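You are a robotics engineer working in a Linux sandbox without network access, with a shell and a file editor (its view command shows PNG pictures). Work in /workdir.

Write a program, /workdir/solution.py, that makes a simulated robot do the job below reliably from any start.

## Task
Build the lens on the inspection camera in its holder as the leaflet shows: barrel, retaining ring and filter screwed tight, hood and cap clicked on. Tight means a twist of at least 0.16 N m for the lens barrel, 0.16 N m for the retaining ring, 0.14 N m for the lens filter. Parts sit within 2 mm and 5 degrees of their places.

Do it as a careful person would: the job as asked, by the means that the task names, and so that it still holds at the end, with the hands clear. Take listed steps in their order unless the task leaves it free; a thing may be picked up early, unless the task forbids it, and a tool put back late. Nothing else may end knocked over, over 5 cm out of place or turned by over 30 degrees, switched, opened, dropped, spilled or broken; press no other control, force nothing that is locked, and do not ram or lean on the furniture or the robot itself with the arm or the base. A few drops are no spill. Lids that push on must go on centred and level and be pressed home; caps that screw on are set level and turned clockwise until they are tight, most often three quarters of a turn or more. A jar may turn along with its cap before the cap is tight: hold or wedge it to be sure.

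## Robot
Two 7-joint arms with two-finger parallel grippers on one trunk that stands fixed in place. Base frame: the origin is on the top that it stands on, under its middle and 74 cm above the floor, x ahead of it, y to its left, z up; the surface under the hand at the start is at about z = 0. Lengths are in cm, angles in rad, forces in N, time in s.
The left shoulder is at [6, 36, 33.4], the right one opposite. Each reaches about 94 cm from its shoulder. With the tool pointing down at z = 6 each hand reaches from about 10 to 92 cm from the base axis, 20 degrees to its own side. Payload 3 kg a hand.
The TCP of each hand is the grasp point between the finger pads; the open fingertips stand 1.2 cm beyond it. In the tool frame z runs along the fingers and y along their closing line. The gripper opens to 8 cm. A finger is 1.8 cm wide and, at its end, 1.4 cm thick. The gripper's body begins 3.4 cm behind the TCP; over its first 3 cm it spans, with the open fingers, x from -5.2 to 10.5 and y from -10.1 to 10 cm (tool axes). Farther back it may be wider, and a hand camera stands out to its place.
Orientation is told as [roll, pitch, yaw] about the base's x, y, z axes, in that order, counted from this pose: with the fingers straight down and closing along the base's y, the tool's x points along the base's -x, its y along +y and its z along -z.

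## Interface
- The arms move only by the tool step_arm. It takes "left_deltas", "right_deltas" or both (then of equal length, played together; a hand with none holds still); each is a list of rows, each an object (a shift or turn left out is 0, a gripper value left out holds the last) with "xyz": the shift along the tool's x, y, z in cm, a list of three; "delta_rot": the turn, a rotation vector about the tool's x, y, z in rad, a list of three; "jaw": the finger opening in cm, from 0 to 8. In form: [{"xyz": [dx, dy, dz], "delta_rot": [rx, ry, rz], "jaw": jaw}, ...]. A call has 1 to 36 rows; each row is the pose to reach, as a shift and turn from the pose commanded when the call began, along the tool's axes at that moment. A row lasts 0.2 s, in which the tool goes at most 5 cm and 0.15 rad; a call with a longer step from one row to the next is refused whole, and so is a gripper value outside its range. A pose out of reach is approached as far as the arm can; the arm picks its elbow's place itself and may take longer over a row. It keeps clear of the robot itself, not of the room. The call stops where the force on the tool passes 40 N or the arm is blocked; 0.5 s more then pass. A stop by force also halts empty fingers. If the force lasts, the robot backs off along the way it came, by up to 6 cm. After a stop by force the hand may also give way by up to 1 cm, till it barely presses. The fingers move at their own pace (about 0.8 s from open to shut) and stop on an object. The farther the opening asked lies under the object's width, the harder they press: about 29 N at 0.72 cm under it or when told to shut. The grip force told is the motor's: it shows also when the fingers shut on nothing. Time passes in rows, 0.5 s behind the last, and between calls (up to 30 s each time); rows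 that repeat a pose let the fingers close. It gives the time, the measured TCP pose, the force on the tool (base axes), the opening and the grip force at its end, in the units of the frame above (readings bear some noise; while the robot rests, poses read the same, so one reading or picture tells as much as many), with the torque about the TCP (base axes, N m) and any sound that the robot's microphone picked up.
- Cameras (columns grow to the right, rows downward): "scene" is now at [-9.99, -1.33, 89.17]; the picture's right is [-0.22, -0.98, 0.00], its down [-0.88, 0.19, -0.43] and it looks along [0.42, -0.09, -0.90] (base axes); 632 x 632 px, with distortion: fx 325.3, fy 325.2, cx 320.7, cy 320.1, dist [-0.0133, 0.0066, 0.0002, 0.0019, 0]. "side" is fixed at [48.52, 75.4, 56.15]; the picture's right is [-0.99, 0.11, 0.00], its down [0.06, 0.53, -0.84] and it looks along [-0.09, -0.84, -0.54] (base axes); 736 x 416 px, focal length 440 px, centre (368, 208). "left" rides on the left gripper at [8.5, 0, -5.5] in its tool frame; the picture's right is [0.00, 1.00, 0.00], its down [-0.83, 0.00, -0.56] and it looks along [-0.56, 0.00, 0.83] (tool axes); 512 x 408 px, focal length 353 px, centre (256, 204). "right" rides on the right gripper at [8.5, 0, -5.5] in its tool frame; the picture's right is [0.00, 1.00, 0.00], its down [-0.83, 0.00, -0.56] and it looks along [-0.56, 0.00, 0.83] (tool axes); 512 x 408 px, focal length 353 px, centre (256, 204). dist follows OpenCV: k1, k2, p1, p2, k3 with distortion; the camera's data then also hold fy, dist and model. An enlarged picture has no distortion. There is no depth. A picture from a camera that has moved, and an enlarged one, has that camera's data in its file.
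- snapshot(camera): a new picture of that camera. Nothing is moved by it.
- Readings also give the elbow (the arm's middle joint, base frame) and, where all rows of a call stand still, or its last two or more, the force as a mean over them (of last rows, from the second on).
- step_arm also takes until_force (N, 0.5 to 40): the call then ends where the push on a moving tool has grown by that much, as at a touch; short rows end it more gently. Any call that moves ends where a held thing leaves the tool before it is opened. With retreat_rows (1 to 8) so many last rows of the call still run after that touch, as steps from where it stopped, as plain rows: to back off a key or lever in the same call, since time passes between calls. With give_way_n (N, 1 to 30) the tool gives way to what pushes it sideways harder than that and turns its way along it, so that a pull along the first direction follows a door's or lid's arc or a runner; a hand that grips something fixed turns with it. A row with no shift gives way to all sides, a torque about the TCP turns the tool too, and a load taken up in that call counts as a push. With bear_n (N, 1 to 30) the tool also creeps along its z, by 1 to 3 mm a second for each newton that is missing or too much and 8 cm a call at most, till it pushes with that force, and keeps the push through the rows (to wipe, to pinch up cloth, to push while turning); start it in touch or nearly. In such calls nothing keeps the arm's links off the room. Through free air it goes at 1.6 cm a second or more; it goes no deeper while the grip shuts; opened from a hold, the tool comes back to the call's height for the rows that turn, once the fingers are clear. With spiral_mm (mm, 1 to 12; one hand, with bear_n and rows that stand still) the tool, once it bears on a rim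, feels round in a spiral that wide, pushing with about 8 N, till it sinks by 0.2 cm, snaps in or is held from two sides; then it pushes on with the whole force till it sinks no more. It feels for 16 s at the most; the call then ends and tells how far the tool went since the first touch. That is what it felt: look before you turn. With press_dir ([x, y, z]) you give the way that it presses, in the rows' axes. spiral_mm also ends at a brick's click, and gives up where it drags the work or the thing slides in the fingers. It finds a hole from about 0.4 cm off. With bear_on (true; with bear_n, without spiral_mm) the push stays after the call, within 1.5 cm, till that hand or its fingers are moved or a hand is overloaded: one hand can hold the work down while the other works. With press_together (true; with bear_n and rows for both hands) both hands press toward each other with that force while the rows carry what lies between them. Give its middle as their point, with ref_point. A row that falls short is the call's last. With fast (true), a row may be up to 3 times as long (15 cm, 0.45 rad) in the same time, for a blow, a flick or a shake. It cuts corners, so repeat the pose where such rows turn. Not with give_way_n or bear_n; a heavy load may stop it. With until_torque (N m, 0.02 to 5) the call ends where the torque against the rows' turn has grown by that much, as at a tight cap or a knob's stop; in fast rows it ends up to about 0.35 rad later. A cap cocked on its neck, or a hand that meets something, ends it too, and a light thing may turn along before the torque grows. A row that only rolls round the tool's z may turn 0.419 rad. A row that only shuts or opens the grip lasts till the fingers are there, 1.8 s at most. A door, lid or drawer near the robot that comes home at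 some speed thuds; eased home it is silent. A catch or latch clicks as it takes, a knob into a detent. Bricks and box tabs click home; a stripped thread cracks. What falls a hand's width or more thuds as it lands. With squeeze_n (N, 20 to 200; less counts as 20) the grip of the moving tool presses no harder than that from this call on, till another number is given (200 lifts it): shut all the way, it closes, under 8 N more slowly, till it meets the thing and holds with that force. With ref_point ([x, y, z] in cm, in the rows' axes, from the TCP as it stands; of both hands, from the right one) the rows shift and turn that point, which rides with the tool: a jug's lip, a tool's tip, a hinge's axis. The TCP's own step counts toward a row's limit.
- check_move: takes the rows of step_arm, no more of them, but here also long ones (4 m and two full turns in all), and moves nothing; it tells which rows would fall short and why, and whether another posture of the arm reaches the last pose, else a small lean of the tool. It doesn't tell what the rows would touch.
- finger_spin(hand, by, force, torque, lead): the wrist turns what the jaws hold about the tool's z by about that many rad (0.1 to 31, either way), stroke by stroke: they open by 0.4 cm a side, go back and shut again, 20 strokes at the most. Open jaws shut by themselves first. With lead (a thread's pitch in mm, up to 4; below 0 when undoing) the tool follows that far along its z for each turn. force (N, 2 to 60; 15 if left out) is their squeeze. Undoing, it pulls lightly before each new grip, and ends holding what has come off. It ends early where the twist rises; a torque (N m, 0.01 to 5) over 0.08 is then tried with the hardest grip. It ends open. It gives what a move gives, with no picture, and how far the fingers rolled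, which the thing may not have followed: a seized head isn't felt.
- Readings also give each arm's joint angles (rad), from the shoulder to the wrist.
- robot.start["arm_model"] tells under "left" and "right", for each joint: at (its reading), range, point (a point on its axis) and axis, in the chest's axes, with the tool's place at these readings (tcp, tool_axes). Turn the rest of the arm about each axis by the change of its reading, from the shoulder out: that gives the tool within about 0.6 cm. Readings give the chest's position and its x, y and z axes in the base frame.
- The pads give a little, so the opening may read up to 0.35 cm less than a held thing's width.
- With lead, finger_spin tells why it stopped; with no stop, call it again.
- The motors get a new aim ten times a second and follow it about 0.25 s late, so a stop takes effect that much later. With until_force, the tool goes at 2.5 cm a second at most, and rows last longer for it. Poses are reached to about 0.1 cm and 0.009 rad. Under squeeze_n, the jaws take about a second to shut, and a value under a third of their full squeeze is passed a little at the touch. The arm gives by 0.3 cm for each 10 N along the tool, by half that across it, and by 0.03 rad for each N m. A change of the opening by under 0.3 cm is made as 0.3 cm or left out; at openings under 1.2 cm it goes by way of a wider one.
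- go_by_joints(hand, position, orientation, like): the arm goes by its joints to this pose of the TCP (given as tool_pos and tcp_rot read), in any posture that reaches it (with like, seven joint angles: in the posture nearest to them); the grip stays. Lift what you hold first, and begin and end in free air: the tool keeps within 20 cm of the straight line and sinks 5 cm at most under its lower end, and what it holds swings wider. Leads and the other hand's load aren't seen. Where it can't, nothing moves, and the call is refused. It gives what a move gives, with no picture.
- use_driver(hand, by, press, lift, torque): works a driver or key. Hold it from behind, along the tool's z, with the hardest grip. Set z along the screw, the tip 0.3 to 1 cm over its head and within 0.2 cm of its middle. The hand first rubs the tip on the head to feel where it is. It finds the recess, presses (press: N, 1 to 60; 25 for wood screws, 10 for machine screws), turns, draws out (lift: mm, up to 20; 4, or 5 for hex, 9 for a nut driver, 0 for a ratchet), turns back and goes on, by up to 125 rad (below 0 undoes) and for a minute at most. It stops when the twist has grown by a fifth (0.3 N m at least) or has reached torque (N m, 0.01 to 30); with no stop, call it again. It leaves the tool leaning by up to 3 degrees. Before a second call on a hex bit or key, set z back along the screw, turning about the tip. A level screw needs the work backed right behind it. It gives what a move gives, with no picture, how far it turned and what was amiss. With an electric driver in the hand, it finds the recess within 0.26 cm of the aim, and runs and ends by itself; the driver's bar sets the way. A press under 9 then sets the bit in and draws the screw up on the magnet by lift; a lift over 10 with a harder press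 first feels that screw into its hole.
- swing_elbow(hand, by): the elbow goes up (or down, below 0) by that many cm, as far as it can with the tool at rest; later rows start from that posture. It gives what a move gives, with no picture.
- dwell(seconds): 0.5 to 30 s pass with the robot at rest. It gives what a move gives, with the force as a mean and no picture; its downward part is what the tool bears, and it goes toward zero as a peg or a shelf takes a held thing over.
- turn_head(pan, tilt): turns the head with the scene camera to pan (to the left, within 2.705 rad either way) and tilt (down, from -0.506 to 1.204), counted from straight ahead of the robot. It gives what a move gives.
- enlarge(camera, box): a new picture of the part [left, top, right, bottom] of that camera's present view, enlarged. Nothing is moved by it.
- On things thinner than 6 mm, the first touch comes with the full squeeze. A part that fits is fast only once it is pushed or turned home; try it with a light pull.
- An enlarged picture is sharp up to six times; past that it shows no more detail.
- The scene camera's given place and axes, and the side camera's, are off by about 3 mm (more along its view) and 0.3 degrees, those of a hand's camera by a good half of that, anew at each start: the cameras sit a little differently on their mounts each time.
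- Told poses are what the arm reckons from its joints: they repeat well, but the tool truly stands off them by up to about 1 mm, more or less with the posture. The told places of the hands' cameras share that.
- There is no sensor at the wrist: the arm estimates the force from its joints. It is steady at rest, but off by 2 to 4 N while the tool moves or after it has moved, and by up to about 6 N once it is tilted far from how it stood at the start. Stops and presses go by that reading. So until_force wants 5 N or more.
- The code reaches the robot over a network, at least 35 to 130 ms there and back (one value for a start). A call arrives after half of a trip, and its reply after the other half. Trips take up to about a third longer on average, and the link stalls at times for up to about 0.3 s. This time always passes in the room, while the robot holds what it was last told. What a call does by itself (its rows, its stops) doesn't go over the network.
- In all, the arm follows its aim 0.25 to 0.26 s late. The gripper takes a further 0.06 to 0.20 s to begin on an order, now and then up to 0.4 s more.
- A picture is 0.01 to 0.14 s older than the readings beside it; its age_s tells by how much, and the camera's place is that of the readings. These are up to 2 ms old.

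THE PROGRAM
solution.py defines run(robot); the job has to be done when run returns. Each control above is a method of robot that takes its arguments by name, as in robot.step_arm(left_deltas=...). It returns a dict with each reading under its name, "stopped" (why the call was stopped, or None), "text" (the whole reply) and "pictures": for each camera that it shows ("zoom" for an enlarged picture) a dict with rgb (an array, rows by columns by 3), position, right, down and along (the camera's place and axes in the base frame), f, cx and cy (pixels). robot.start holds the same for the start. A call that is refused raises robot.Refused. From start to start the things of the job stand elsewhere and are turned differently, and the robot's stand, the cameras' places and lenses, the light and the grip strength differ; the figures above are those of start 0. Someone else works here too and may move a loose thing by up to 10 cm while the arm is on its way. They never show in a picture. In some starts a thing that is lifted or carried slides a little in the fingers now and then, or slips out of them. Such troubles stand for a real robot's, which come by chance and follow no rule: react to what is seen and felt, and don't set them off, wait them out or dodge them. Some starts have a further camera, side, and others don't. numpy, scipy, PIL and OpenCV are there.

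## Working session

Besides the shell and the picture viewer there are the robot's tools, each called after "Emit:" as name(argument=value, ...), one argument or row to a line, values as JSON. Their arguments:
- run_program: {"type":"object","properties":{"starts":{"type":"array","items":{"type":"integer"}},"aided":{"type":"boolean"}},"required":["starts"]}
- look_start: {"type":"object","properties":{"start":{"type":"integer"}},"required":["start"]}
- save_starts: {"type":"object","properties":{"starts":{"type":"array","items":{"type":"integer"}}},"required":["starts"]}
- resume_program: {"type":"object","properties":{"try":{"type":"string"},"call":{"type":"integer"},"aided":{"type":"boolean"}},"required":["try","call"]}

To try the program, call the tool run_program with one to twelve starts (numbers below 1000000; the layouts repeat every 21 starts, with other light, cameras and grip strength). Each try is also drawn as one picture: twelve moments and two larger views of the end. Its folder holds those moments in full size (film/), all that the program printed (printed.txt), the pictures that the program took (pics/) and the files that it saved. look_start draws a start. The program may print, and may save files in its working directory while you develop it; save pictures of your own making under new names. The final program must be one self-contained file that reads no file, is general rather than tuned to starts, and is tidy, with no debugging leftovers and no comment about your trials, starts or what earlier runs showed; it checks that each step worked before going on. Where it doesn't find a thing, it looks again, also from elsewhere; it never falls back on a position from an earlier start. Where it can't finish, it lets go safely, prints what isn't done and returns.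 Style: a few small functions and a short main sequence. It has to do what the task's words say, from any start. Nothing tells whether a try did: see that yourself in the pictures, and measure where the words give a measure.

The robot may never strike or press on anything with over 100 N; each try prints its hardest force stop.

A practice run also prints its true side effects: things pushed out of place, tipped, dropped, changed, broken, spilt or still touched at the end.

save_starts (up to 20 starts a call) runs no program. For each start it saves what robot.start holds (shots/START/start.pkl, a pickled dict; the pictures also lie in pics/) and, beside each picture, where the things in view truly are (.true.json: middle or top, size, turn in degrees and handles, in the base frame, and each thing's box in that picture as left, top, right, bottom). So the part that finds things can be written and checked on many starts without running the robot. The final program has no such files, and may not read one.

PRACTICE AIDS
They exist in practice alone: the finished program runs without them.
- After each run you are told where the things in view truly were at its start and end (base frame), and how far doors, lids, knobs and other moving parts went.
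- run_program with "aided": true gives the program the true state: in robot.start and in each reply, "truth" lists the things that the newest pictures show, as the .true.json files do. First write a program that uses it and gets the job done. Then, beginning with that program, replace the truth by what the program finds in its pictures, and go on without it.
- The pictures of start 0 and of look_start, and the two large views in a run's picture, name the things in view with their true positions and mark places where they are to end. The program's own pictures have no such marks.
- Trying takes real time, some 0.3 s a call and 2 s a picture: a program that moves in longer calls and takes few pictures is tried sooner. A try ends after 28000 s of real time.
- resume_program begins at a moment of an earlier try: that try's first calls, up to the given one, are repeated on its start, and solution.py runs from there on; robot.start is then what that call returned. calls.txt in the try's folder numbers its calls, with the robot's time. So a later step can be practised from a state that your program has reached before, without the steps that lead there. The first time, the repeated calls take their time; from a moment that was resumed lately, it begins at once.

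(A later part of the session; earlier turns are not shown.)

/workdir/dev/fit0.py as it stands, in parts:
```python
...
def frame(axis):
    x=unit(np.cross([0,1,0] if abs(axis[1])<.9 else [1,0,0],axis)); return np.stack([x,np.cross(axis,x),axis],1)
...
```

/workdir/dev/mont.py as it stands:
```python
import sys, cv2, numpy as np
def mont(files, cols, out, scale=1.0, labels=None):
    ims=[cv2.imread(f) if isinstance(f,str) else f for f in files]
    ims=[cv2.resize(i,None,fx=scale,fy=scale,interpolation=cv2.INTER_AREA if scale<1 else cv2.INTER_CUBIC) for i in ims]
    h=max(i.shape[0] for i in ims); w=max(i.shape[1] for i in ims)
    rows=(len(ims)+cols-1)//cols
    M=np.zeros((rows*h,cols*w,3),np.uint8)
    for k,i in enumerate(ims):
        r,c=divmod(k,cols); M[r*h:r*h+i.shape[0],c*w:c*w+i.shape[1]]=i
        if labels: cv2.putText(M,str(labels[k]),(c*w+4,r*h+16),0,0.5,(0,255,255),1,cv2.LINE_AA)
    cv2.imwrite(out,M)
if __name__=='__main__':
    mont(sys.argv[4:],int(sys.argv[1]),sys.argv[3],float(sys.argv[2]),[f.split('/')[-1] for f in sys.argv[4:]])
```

View /workdir/out/l.png

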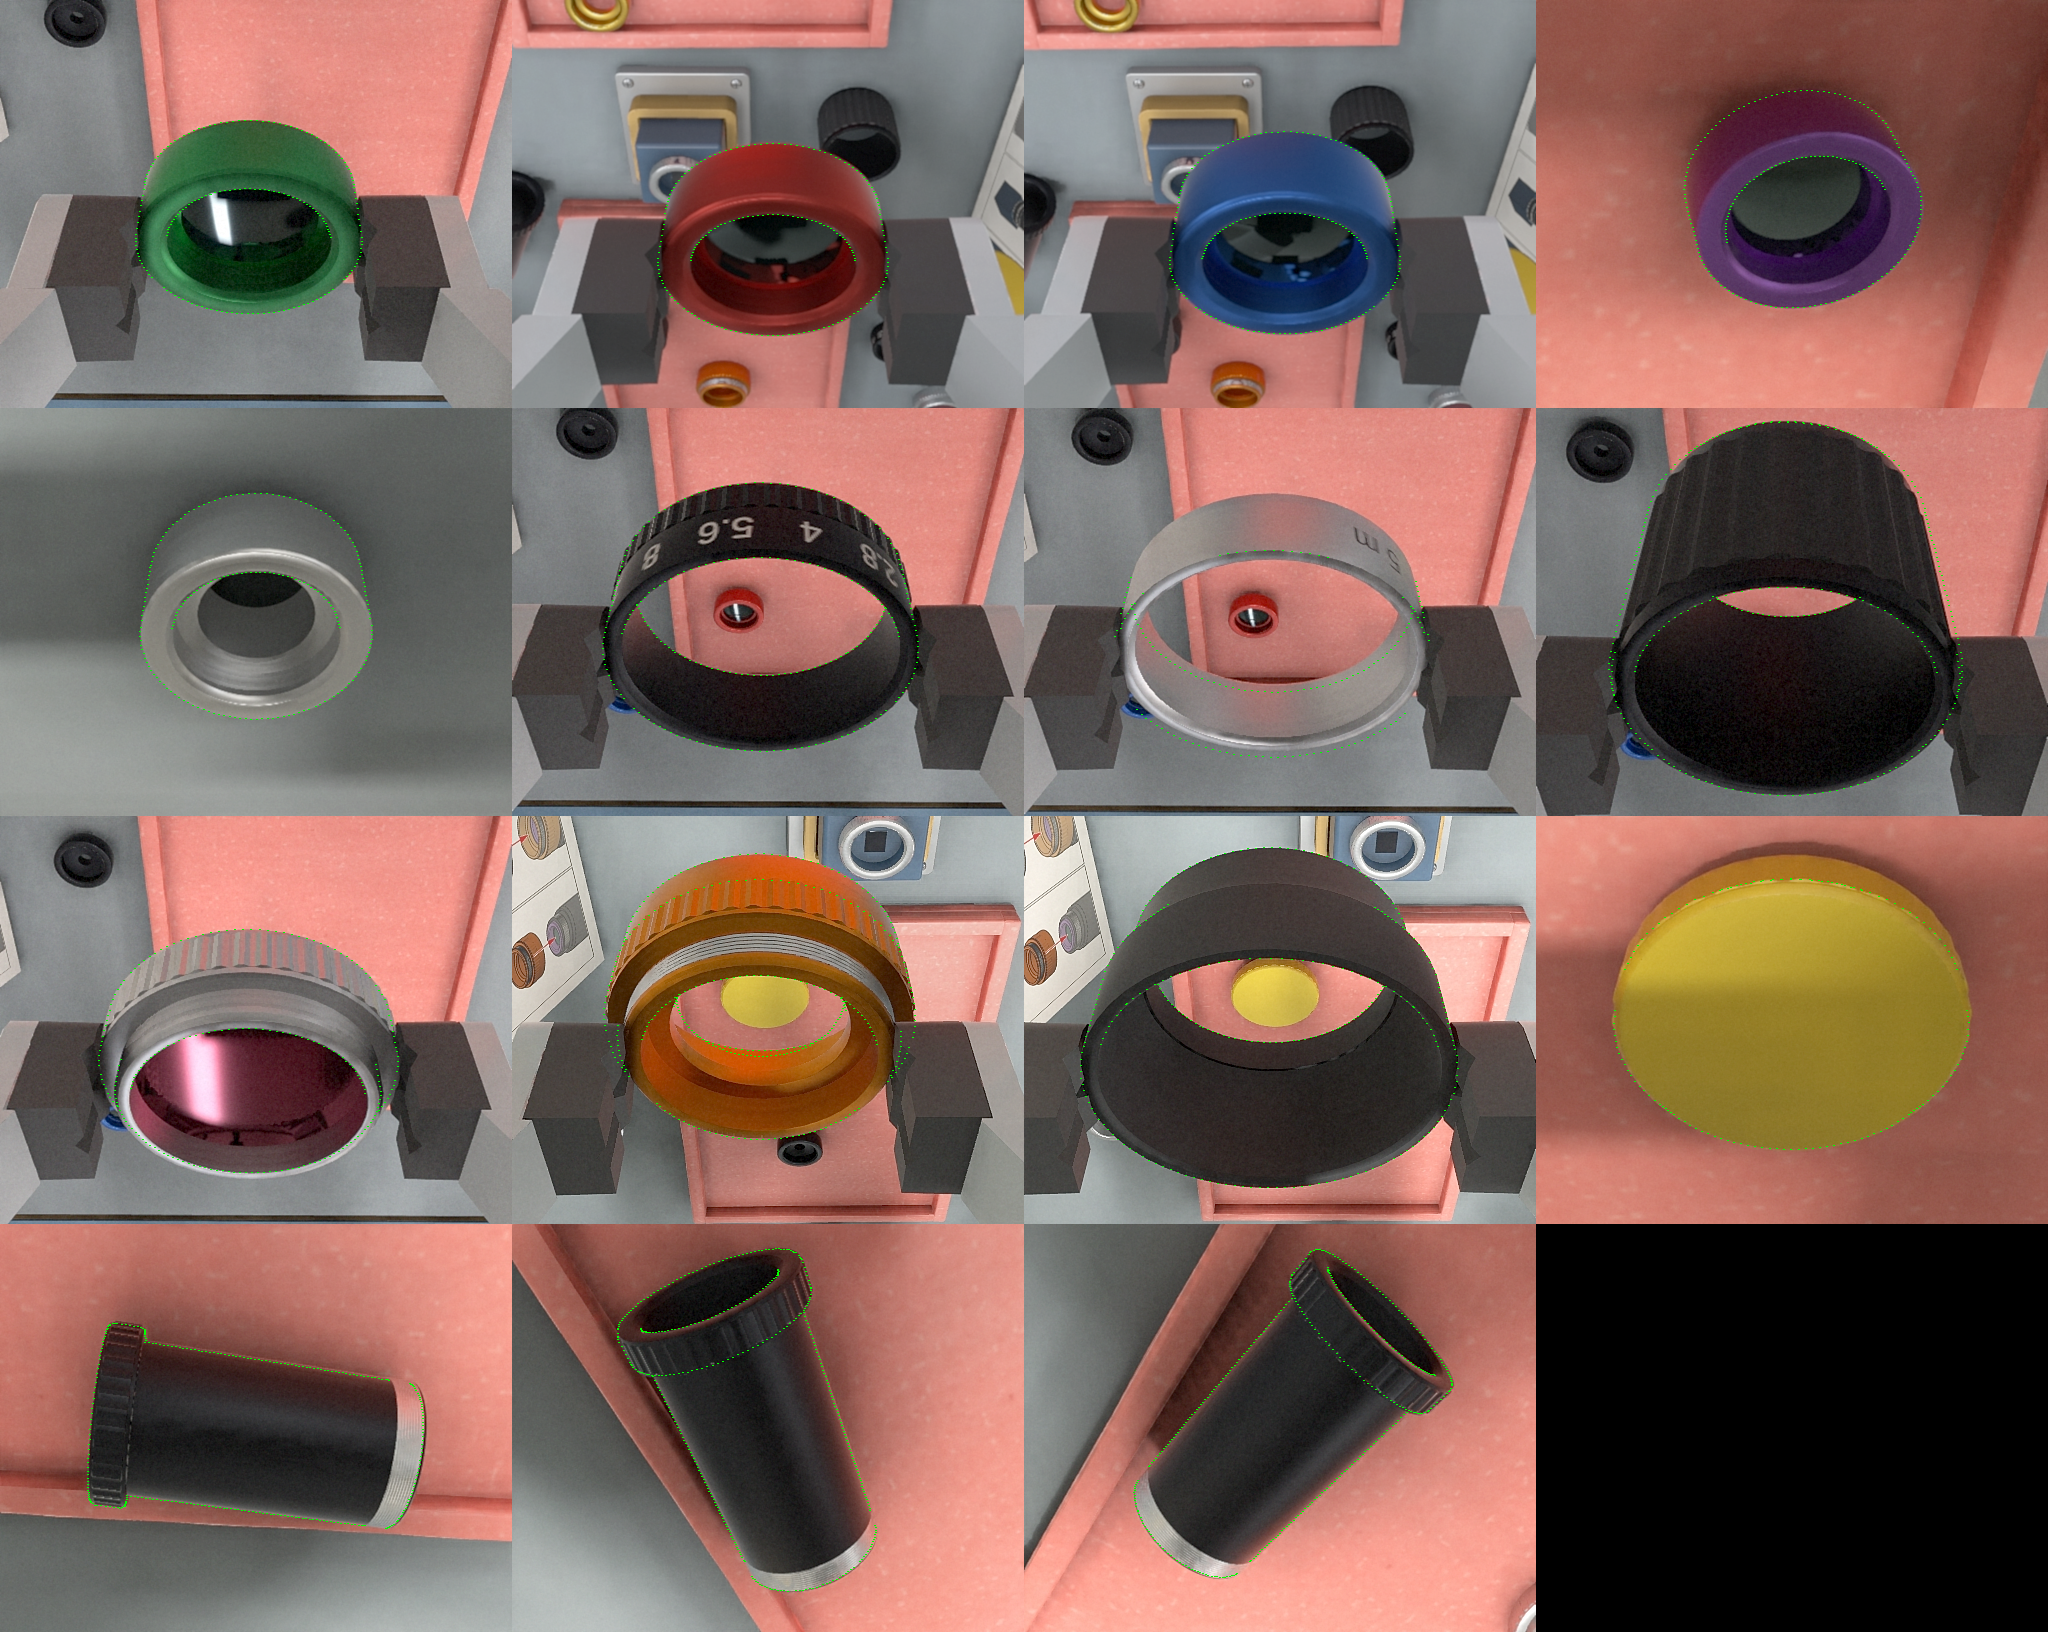

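```bash
cd /workdir; mkdir -p src; cat > src/a_head.py <<'E'
"""Builds the lens on the inspection camera, part by part in the leaflet's order.

Lengths are in cm and angles in rad, in the base frame. Every part is a solid of revolution: it is
found and measured by fitting the outline of its cross-section to the hand cameras' pictures.
"""
import itertools
import math
from dataclasses import dataclass, replace

import cv2
import numpy as np
from scipy.optimize import least_squares
from scipy.spatial.transform import Rotation

UP = np.array([0.0, 0.0, 1.0])
deg = math.radians


class Trouble(Exception):
    """A step did not work."""


# ---------------------------------------------------------------- geometry

def unit(v):
    v = np.asarray(v, float)
    return v / (np.linalg.norm(v, axis=-1, keepdims=True) + 1e-12)


def turn(rotvec):
    return cv2.Rodrigues(np.asarray(rotvec, float))[0]


def rotvec(R):
    return Rotation.from_matrix(R).as_rotvec()


def heading(yaw):
    return np.array([math.cos(yaw), math.sin(yaw), 0.0])


def tool_axes(yaw, tilt=0.0):
    """Fingers down and closing level; a positive tilt lifts the hand's camera side."""
    return turn(yaw * UP) @ turn([0, tilt, 0]) @ np.diag([-1.0, 1.0, -1.0])


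def axes_about(axis):
    x = unit(np.cross([0, 1, 0] if abs(axis[1]) < 0.9 else [1, 0, 0], axis))
    return np.stack([x, np.cross(axis, x), axis], 1)


def grid(*values):
    return np.stack(np.meshgrid(*values, indexing="ij"), -1).reshape(-1, len(values))


def span(reach, step):
    n = math.ceil(reach / step)
    return np.arange(-n, n + 1) * step


def apart(a, b):
    return math.hypot(a[0] - b[0], a[1] - b[1])


E
cat > src/d_arm.py <<'E'
# ---------------------------------------------------------------- arms

CAMERA_PLACE = np.array([8.5, 0.0, -5.5])
CAMERA_AXES = turn([0, -0.5974, 0]) @ np.array([[0.0, -1.0, 0.0], [1.0, 0.0, 0.0], [0.0, 0.0, 1.0]])
TIP = 1.0                                   # the fingertips' end beyond the TCP
TWIST_RANGE = (deg(-200), deg(105))         # of the hand against the line from the shoulder


class Arm:
    """One arm with its gripper and hand camera."""

    def __init__(self, robot, name, readings):
        self.robot, self.name, self.readings = robot, name, readings
        self.side = 1 if name == "left" else -1
        model = robot.start["arm_model"][name]
        self.model = {key: np.array(value) for key, value in model.items()}
        self.chest = np.array(robot.start["chest position"])
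        self.shoulder = self.model["point"][0] + self.chest
        self.camera_error = np.zeros(6)
        self.offsets = [np.zeros(3)]
        self.aim = self.pose()

    def read(self, what):
        return self.readings[f"{self.name}_{what}"]

    def pose(self):
        R = Rotation.from_euler("xyz", self.read("tcp_rot")).as_matrix() @ tool_axes(0)
        return self.read("tool_pos") + np.median(self.offsets[-5:], 0), R

    def call(self, control, **arguments):
        reply = getattr(self.robot, control)(**arguments)
        self.readings.update(reply)
        return reply

    # -- pictures

    def picture(self, point=None, radius=None):
        """The whole view, or the enlarged surroundings of a point."""
        if point is None:
            told = self.robot.snapshot(camera=self.name)["pictures"][self.name]
        else:
            view = self.view(*self.pose())
            half = np.clip(view.scale(point) * radius, 20, 204) * np.array([512 / 408, 1])
            middle = np.clip(view.project(point), half, [512, 408] - half)
            box = [int(round(v)) for v in (*(middle - half), *(middle + half))]
            told = self.robot.enlarge(camera=self.name, box=box)["pictures"]["zoom"]
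        axes = np.stack([told["right"], told["down"], told["along"]], 1)
        tcp = told["position"] - axes @ CAMERA_AXES.T @ CAMERA_PLACE
        self.offsets.append(tcp - self.read("tool_pos"))
        picture = Picture(np.array(told["position"]), axes, told["f"], (told["cx"], told["cy"]), told["rgb"])
        return picture.corrected(self.camera_error)

    def view(self, p, R):
        """The camera as it would stand at this pose of the tool."""
        return Picture(p + R @ CAMERA_PLACE, R @ CAMERA_AXES, 353.0, (256, 204)).corrected(self.camera_error)

    # -- kinematics

    def bearing(self, p):
        return math.atan2(p[1] - self.shoulder[1], p[0] - self.shoulder[0])

    def facing(self, p, twist=0.0, tilt=0.0):
        """The tool's axes at p; with no twist the camera is on the shoulder's side."""
        return tool_axes(self.bearing(p) + self.side * twist, tilt)

    def twist_and_tilt(self, p, R):
        twist = self.side * (math.atan2(-R[0, 1], R[1, 1]) - self.bearing(p))
        cut = sum(TWIST_RANGE) / 2 - math.pi
        return (twist - cut) % math.tau + cut, math.atan2(R[2, 0], -R[2, 2])

    def chain(self, joints):
        """The joints' places and axes and the tool's pose at these joint angles."""
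        R, t, places, axes = np.eye(3), self.chest, [], []
        for axis, place, angle in zip(self.model["axis"], self.model["point"], joints - self.model["at"]):
            places.append(R @ place + t)
            axes.append(R @ axis)
            R = R @ turn(axis * angle)
            t = places[-1] - R @ place
        return np.array(places), np.array(axes), R @ self.model["tcp"] + t, R @ self.model["tool_axes"].T

    def postures(self, path, joints=None):
        """The joint angles along a path, or None where it leaves the arm's reach."""
        joints = np.array(self.read("joint angles")) if joints is None else joints
        result = []
        for p, R in path:
            for _ in range(8):
                places, axes, tcp, tool = self.chain(joints)
                error = np.r_[(p - tcp) / 100, cv2.Rodrigues(R @ tool.T)[0].ravel()]
                if np.linalg.norm(error) < 0.002:
                    break
                J = np.r_[np.cross(axes, tcp - places).T / 100, axes.T]
                joints = joints + J.T @ np.linalg.solve(J @ J.T + 1e-4 * np.eye(6), error)
                joints = np.clip(joints, self.model["range"][:, 0] + 0.02, self.model["range"][:, 1] - 0.02)
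            else:
                return None
            result.append(joints)
        return result

    def sweep(self, start, end):
        """Poses from start to end that keep off the arm's base and within the wrist's range."""
        ends = np.array([[*p, *self.twist_and_tilt(p, R), apart(p, self.shoulder)] for p, R in (start, end)])
        change = ends[1] - ends[0]
        swing = abs(change[3] + self.side * (self.bearing(end[0]) - self.bearing(start[0])))
        n = math.ceil(max(np.linalg.norm(change[:3]) / 3, math.hypot(swing, change[4]) / 0.11, 1))
        path = []
        for *p, twist, tilt, radius in np.linspace(*ends, n + 1)[1:-1]:
            p = p + heading(self.bearing(p)) * max(0, min(radius, 30) - apart(p, self.shoulder))
            path.append((p, self.facing(p, twist, tilt)))
        return path + [end]

    # -- moves

    def rows(self, path):
        p0, R0 = self.aim
        return [{"xyz": list(R0.T @ (p - p0)), "delta_rot": list(rotvec(R0.T @ R))} for p, R in path]

    def allows(self, path):
        """Whether the arm reaches the whole path without meeting the robot itself."""
        path = path[::-1][::math.ceil(len(path) / 36)][::-1]
        return "short" not in self.robot.check_move(**{f"{self.name}_deltas": self.rows(path)})["text"]

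    def follow(self, path, step=4.5, jaw=None, **options):
        """Goes along a path; returns why it was stopped, if it was."""
        dense = []
        for (p0, R0), (p, R) in zip([self.aim, *path], path):
            w = rotvec(R0.T @ R)
            n = math.ceil(max(np.linalg.norm(p - p0) / step, np.linalg.norm(w) / 0.14, 1))
            dense += [(p0 + (p - p0) * k / n, R0 @ turn(w * k / n)) for k in range(1, n + 1)]
        for first in range(0, len(dense), 36):
            part = dense[first:first + 36]
            rows = self.rows(part)
            if jaw is not None:
                rows[0]["jaw"] = jaw
            stopped = self.call("step_arm", **{f"{self.name}_deltas": rows}, **options)["stopped"]
            self.settle(None if stopped else part[-1])
            if stopped:
                return stopped
        return None

    def settle(self, aim=None):
        """Keeps track of the commanded pose, which the measured one follows only roughly."""
        p, R = self.pose()
        if aim is None or np.linalg.norm(p - aim[0]) > 0.3:
            self.aim = p, R
        else:
            self.aim = aim[0] + 0.3 * (p - aim[0]), turn(0.3 * rotvec(R @ aim[1].T)) @ aim[1]

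    def go(self, path, **options):
        """Goes along a path through free air and checks that it arrived."""
        stopped = self.follow(path, **options)
        if stopped or np.linalg.norm(self.pose()[0] - path[-1][0]) > 0.5:
            raise Trouble(f"the {self.name} hand did not arrive: {stopped or 'out of reach'}")

    def shifted(self, by):
        return self.aim[0] + by, self.aim[1]

    def grip(self, jaw, **options):
        self.follow([self.aim], jaw=jaw, **options)

    def park(self):
        """Up and aside, out of the other arm's way."""
        p = self.shoulder * [1, 1, 0] + 33 * heading(self.side * deg(20)) + 48 * UP
        if np.linalg.norm(self.aim[0] - p) > 1:
            raised = self.shifted(max(0, 36 - self.aim[0][2]) * UP)
            self.go([raised, *self.sweep(raised, (p, self.facing(p)))])


E
cat > src/c_vision.py <<'E'
# ---------------------------------------------------------------- pictures

@dataclass
class Picture:
    position: np.ndarray
    axes: np.ndarray                # columns: right, down, along
    f: float
    centre: tuple
    rgb: np.ndarray = None

    def corrected(self, error):
        """The picture with its camera shifted and turned along its own axes."""
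        return replace(self, position=self.position + self.axes @ error[:3], axes=self.axes @ turn(error[3:]))

    def project(self, points):
        local = (points - self.position) @ self.axes
        return self.f * local[..., :2] / np.maximum(local[..., 2:], 0.1) + self.centre

    def scale(self, point):
        """Pixels per cm there."""
        return self.f / max((point - self.position) @ self.axes[:, 2], 0.1)


E
cat > dev/e1.py <<'E'
def run(robot):
    import pickle
    readings=dict(robot.start); arms=[Arm(robot,n,readings) for n in('left','right')]
    for a in arms: a.park()
    T={t['name']:t for t in robot.start['truth']}
    W=[];Z=[];cnt={}
    for a in arms:
        for y,tilts in((42,(0,20,42)),(13,(42,20,0))):
            for t in tilts:
                R=tool_axes(0,deg(t)); p=np.array([{0:27,20:29,42:29}[t],a.side*y,38.])-R@CAMERA_PLACE
                path=a.sweep(a.aim,(p,R)); q=a.postures(path)
                a.go(path,jaw=8); print(np.round(a.pose()[0]-p,2),a.read('joint angles'),None if q is None else np.round(q[-1],2))
                pic=a.picture(); W.append((a.name,vars(pic)))
                for n,th in T.items():
                    c=np.array(th['centre']); u,v=pic.project(c)
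                    if n not in('leaflet','kit tray') and 20<u<492 and 20<v<285 and cnt.get(n,0)<2:
                        cnt[n]=cnt.get(n,0)+1
                        Z.append((a.name,n,vars(a.picture(c+np.r_[np.random.randn(2)*.2,0],6 if 'barrel' in n else 4.2))))
        a.park()
    r=robot.snapshot(camera='scene')
    pickle.dump((T,W,Z,r.get('truth')),open('D.pkl','wb')); print(len(Z),len(cnt))
E
cat src/a_head.py src/c_vision.py src/d_arm.py dev/e1.py > solution.py; python3 -c "
import solution as s, numpy as np; print(s.CAMERA_AXES.T)"
```

```text
[[ 0.          1.          0.        ]
 [-0.82680089  0.         -0.56249469]
 [-0.56249469  0.          0.82680089]]
```

Emit:
run_program(
  starts=[20],
  aided=true,
)

```text
start 20: the program ran to its end; ended at 37 s after 58 calls; force stops 0; side effects: none; picture: runs/009_start20/film.png
truly, at the start (base frame, cm): rear lens cell middle [43.6, 15.5, 0.7], turned 80.0 degrees; short spacer middle [14.6, 26.0, 0.6], turned 35.0 degrees; second lens cell middle [23.0, 36.4, 0.8], turned -112.0 degrees; aperture stop middle [25.8, 16.1, 1.5], turned 67.0 degrees; third lens cell middle [41.8, 34.9, 0.7], turned 69.0 degrees; long spacer middle [24.8, 23.7, 1.7], turned -115.0 degrees; front lens cell middle [19.6, 12.7, 1.6], turned -14.0 degrees; iris ring middle [23.4, -35.2, 1.5], turned 113.0 degrees; scale ring middle [29.4, -58.6, 0.6], turned 21.0 degrees; focus ring middle [23.4, -22.3, 2.6], turned 2.0 degrees; lens barrel middle [47.2, -42.2, 2.2], turned -97.0 degrees; retaining ring middle [14.3, -9.0, 1.0], turned 179.0 degrees; lens filter middle [35.5, -7.0, 0.7], turned -68.0 degrees; lens hood middle [29.0, -43.9, 2.1], turned -109.0 degrees; dust cap middle [31.2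, 5.4, 1.5], turned -90.0 degrees; leaflet middle [52.0, -14.5, 13.3], turned -87.0 degrees
truly, at the end (base frame, cm): rear lens cell middle [43.6, 15.5, 0.7], turned 80.0 degrees; short spacer middle [14.6, 26.0, 0.6], turned 35.0 degrees; second lens cell middle [23.0, 36.4, 0.8], turned -112.0 degrees; aperture stop middle [25.8, 16.1, 1.5], turned 67.0 degrees; third lens cell middle [41.8, 34.9, 0.7], turned 69.0 degrees; long spacer middle [24.8, 23.7, 1.7], turned -115.0 degrees; front lens cell middle [19.6, 12.7, 1.6], turned -14.0 degrees; iris ring middle [23.4, -35.2, 1.5], turned 113.0 degrees; scale ring middle [29.4, -58.6, 0.6], turned 21.0 degrees; focus ring middle [23.4, -22.3, 2.6], turned 2.0 degrees; lens barrel middle [47.2, -42.2, 2.2], turned -97.0 degrees; retaining ring middle [14.3, -9.0, 1.0], turned 179.0 degrees; lens filter middle [35.5, -7.0, 0.7], turned -68.0 degrees; lens hood middle [29.0, -43.9, 2.1], turned -109.0 degrees; dust cap middle [31.2, 5.4, 1.5], turned -90.0 degrees
[ 0.    0.02 -0.02] [-0.044, -0.815, -0.143, 2.794, -0.12, 1.161, -0.093] [-0.04 -0.82 -0.15  2.8  -0.12  1.16 -0.1 ]
[-0.03  0.03  0.03] [-0.028, -0.534, -0.131, 2.635, -0.11, 1.386, -0.089] [-0.03 -0.53 -0.13  2.63 -0.11  1.39 -0.09]
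[ 0.    0.04 -0.04] [-0.024, -0.33, -0.119, 2.541, -0.122, 1.655, -0.094] [-0.03 -0.33 -0.12  2.54 -0.12  1.66 -0.09]
[-0.04 -0.05 -0.07] [0.288, -0.154, 0.234, 2.377, 0.367, 1.588, 0.387] [ 0.29 -0.16  0.23  2.38  0.37  1.59  0.38]
[ 0.04  0.08 -0.02] [0.29, -0.332, 0.269, 2.463, 0.276, 1.319, 0.422] [ 0.29 -0.34  0.27  2.46  0.27  1.32  0.42]
[-0.04  0.04 -0.04] [0.3, -0.56, 0.339, 2.608, 0.201, 1.08, 0.494] [ 0.3  -0.56  0.34  2.61  0.2   1.08  0.49]
[-0.03  0.1  -0.01] [0.11, -0.838, -0.284, 2.787, -0.227, 1.185, 0.002] [ 0.1  -0.84 -0.28  2.79 -0.22  1.18 -0.  ]
[-0.04 -0.02  0.03] [0.147, -0.552, -0.291, 2.632, -0.183, 1.4, -0.016] [ 0.15 -0.55 -0.3   2.63 -0.18  1.4  -0.01]
[ 0.01  0.02 -0.01] [0.157, -0.34, -0.293, 2.541, -0.155, 1.66, -0.038] [ 0.16 -0.34 -0.3   2.54 -0.15  1.67 -0.04]
[0.03 0.04 0.07] [0.461, -0.155, 0.066, 2.379, 0.349, 1.578, 0.405] [ 0.48 -0.15  0.05  2.38  0.35  1.58  0.41]
[ 0.07 -0.02  0.07] [0.454, -0.325, 0.112, 2.466, 0.232, 1.306, 0.461] [ 0.46 -0.33  0.11  2.47  0.23  1.31  0.47]
[-0.   -0.02  0.08] [0.475, -0.541, 0.176, 2.613, 0.103, 1.065, 0.578] [ 0.45 -0.54  0.2   2.61  0.12  1.06  0.56]
29 15
```

```bash
cd /workdir; d=$(ls -d runs/* | tail -1); python3 dev/mont.py 3 1 out/l.png $(ls $d/pics/*left.png $d/pics/*right.png | grep -v /000_)
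```

```text
(no output)
```

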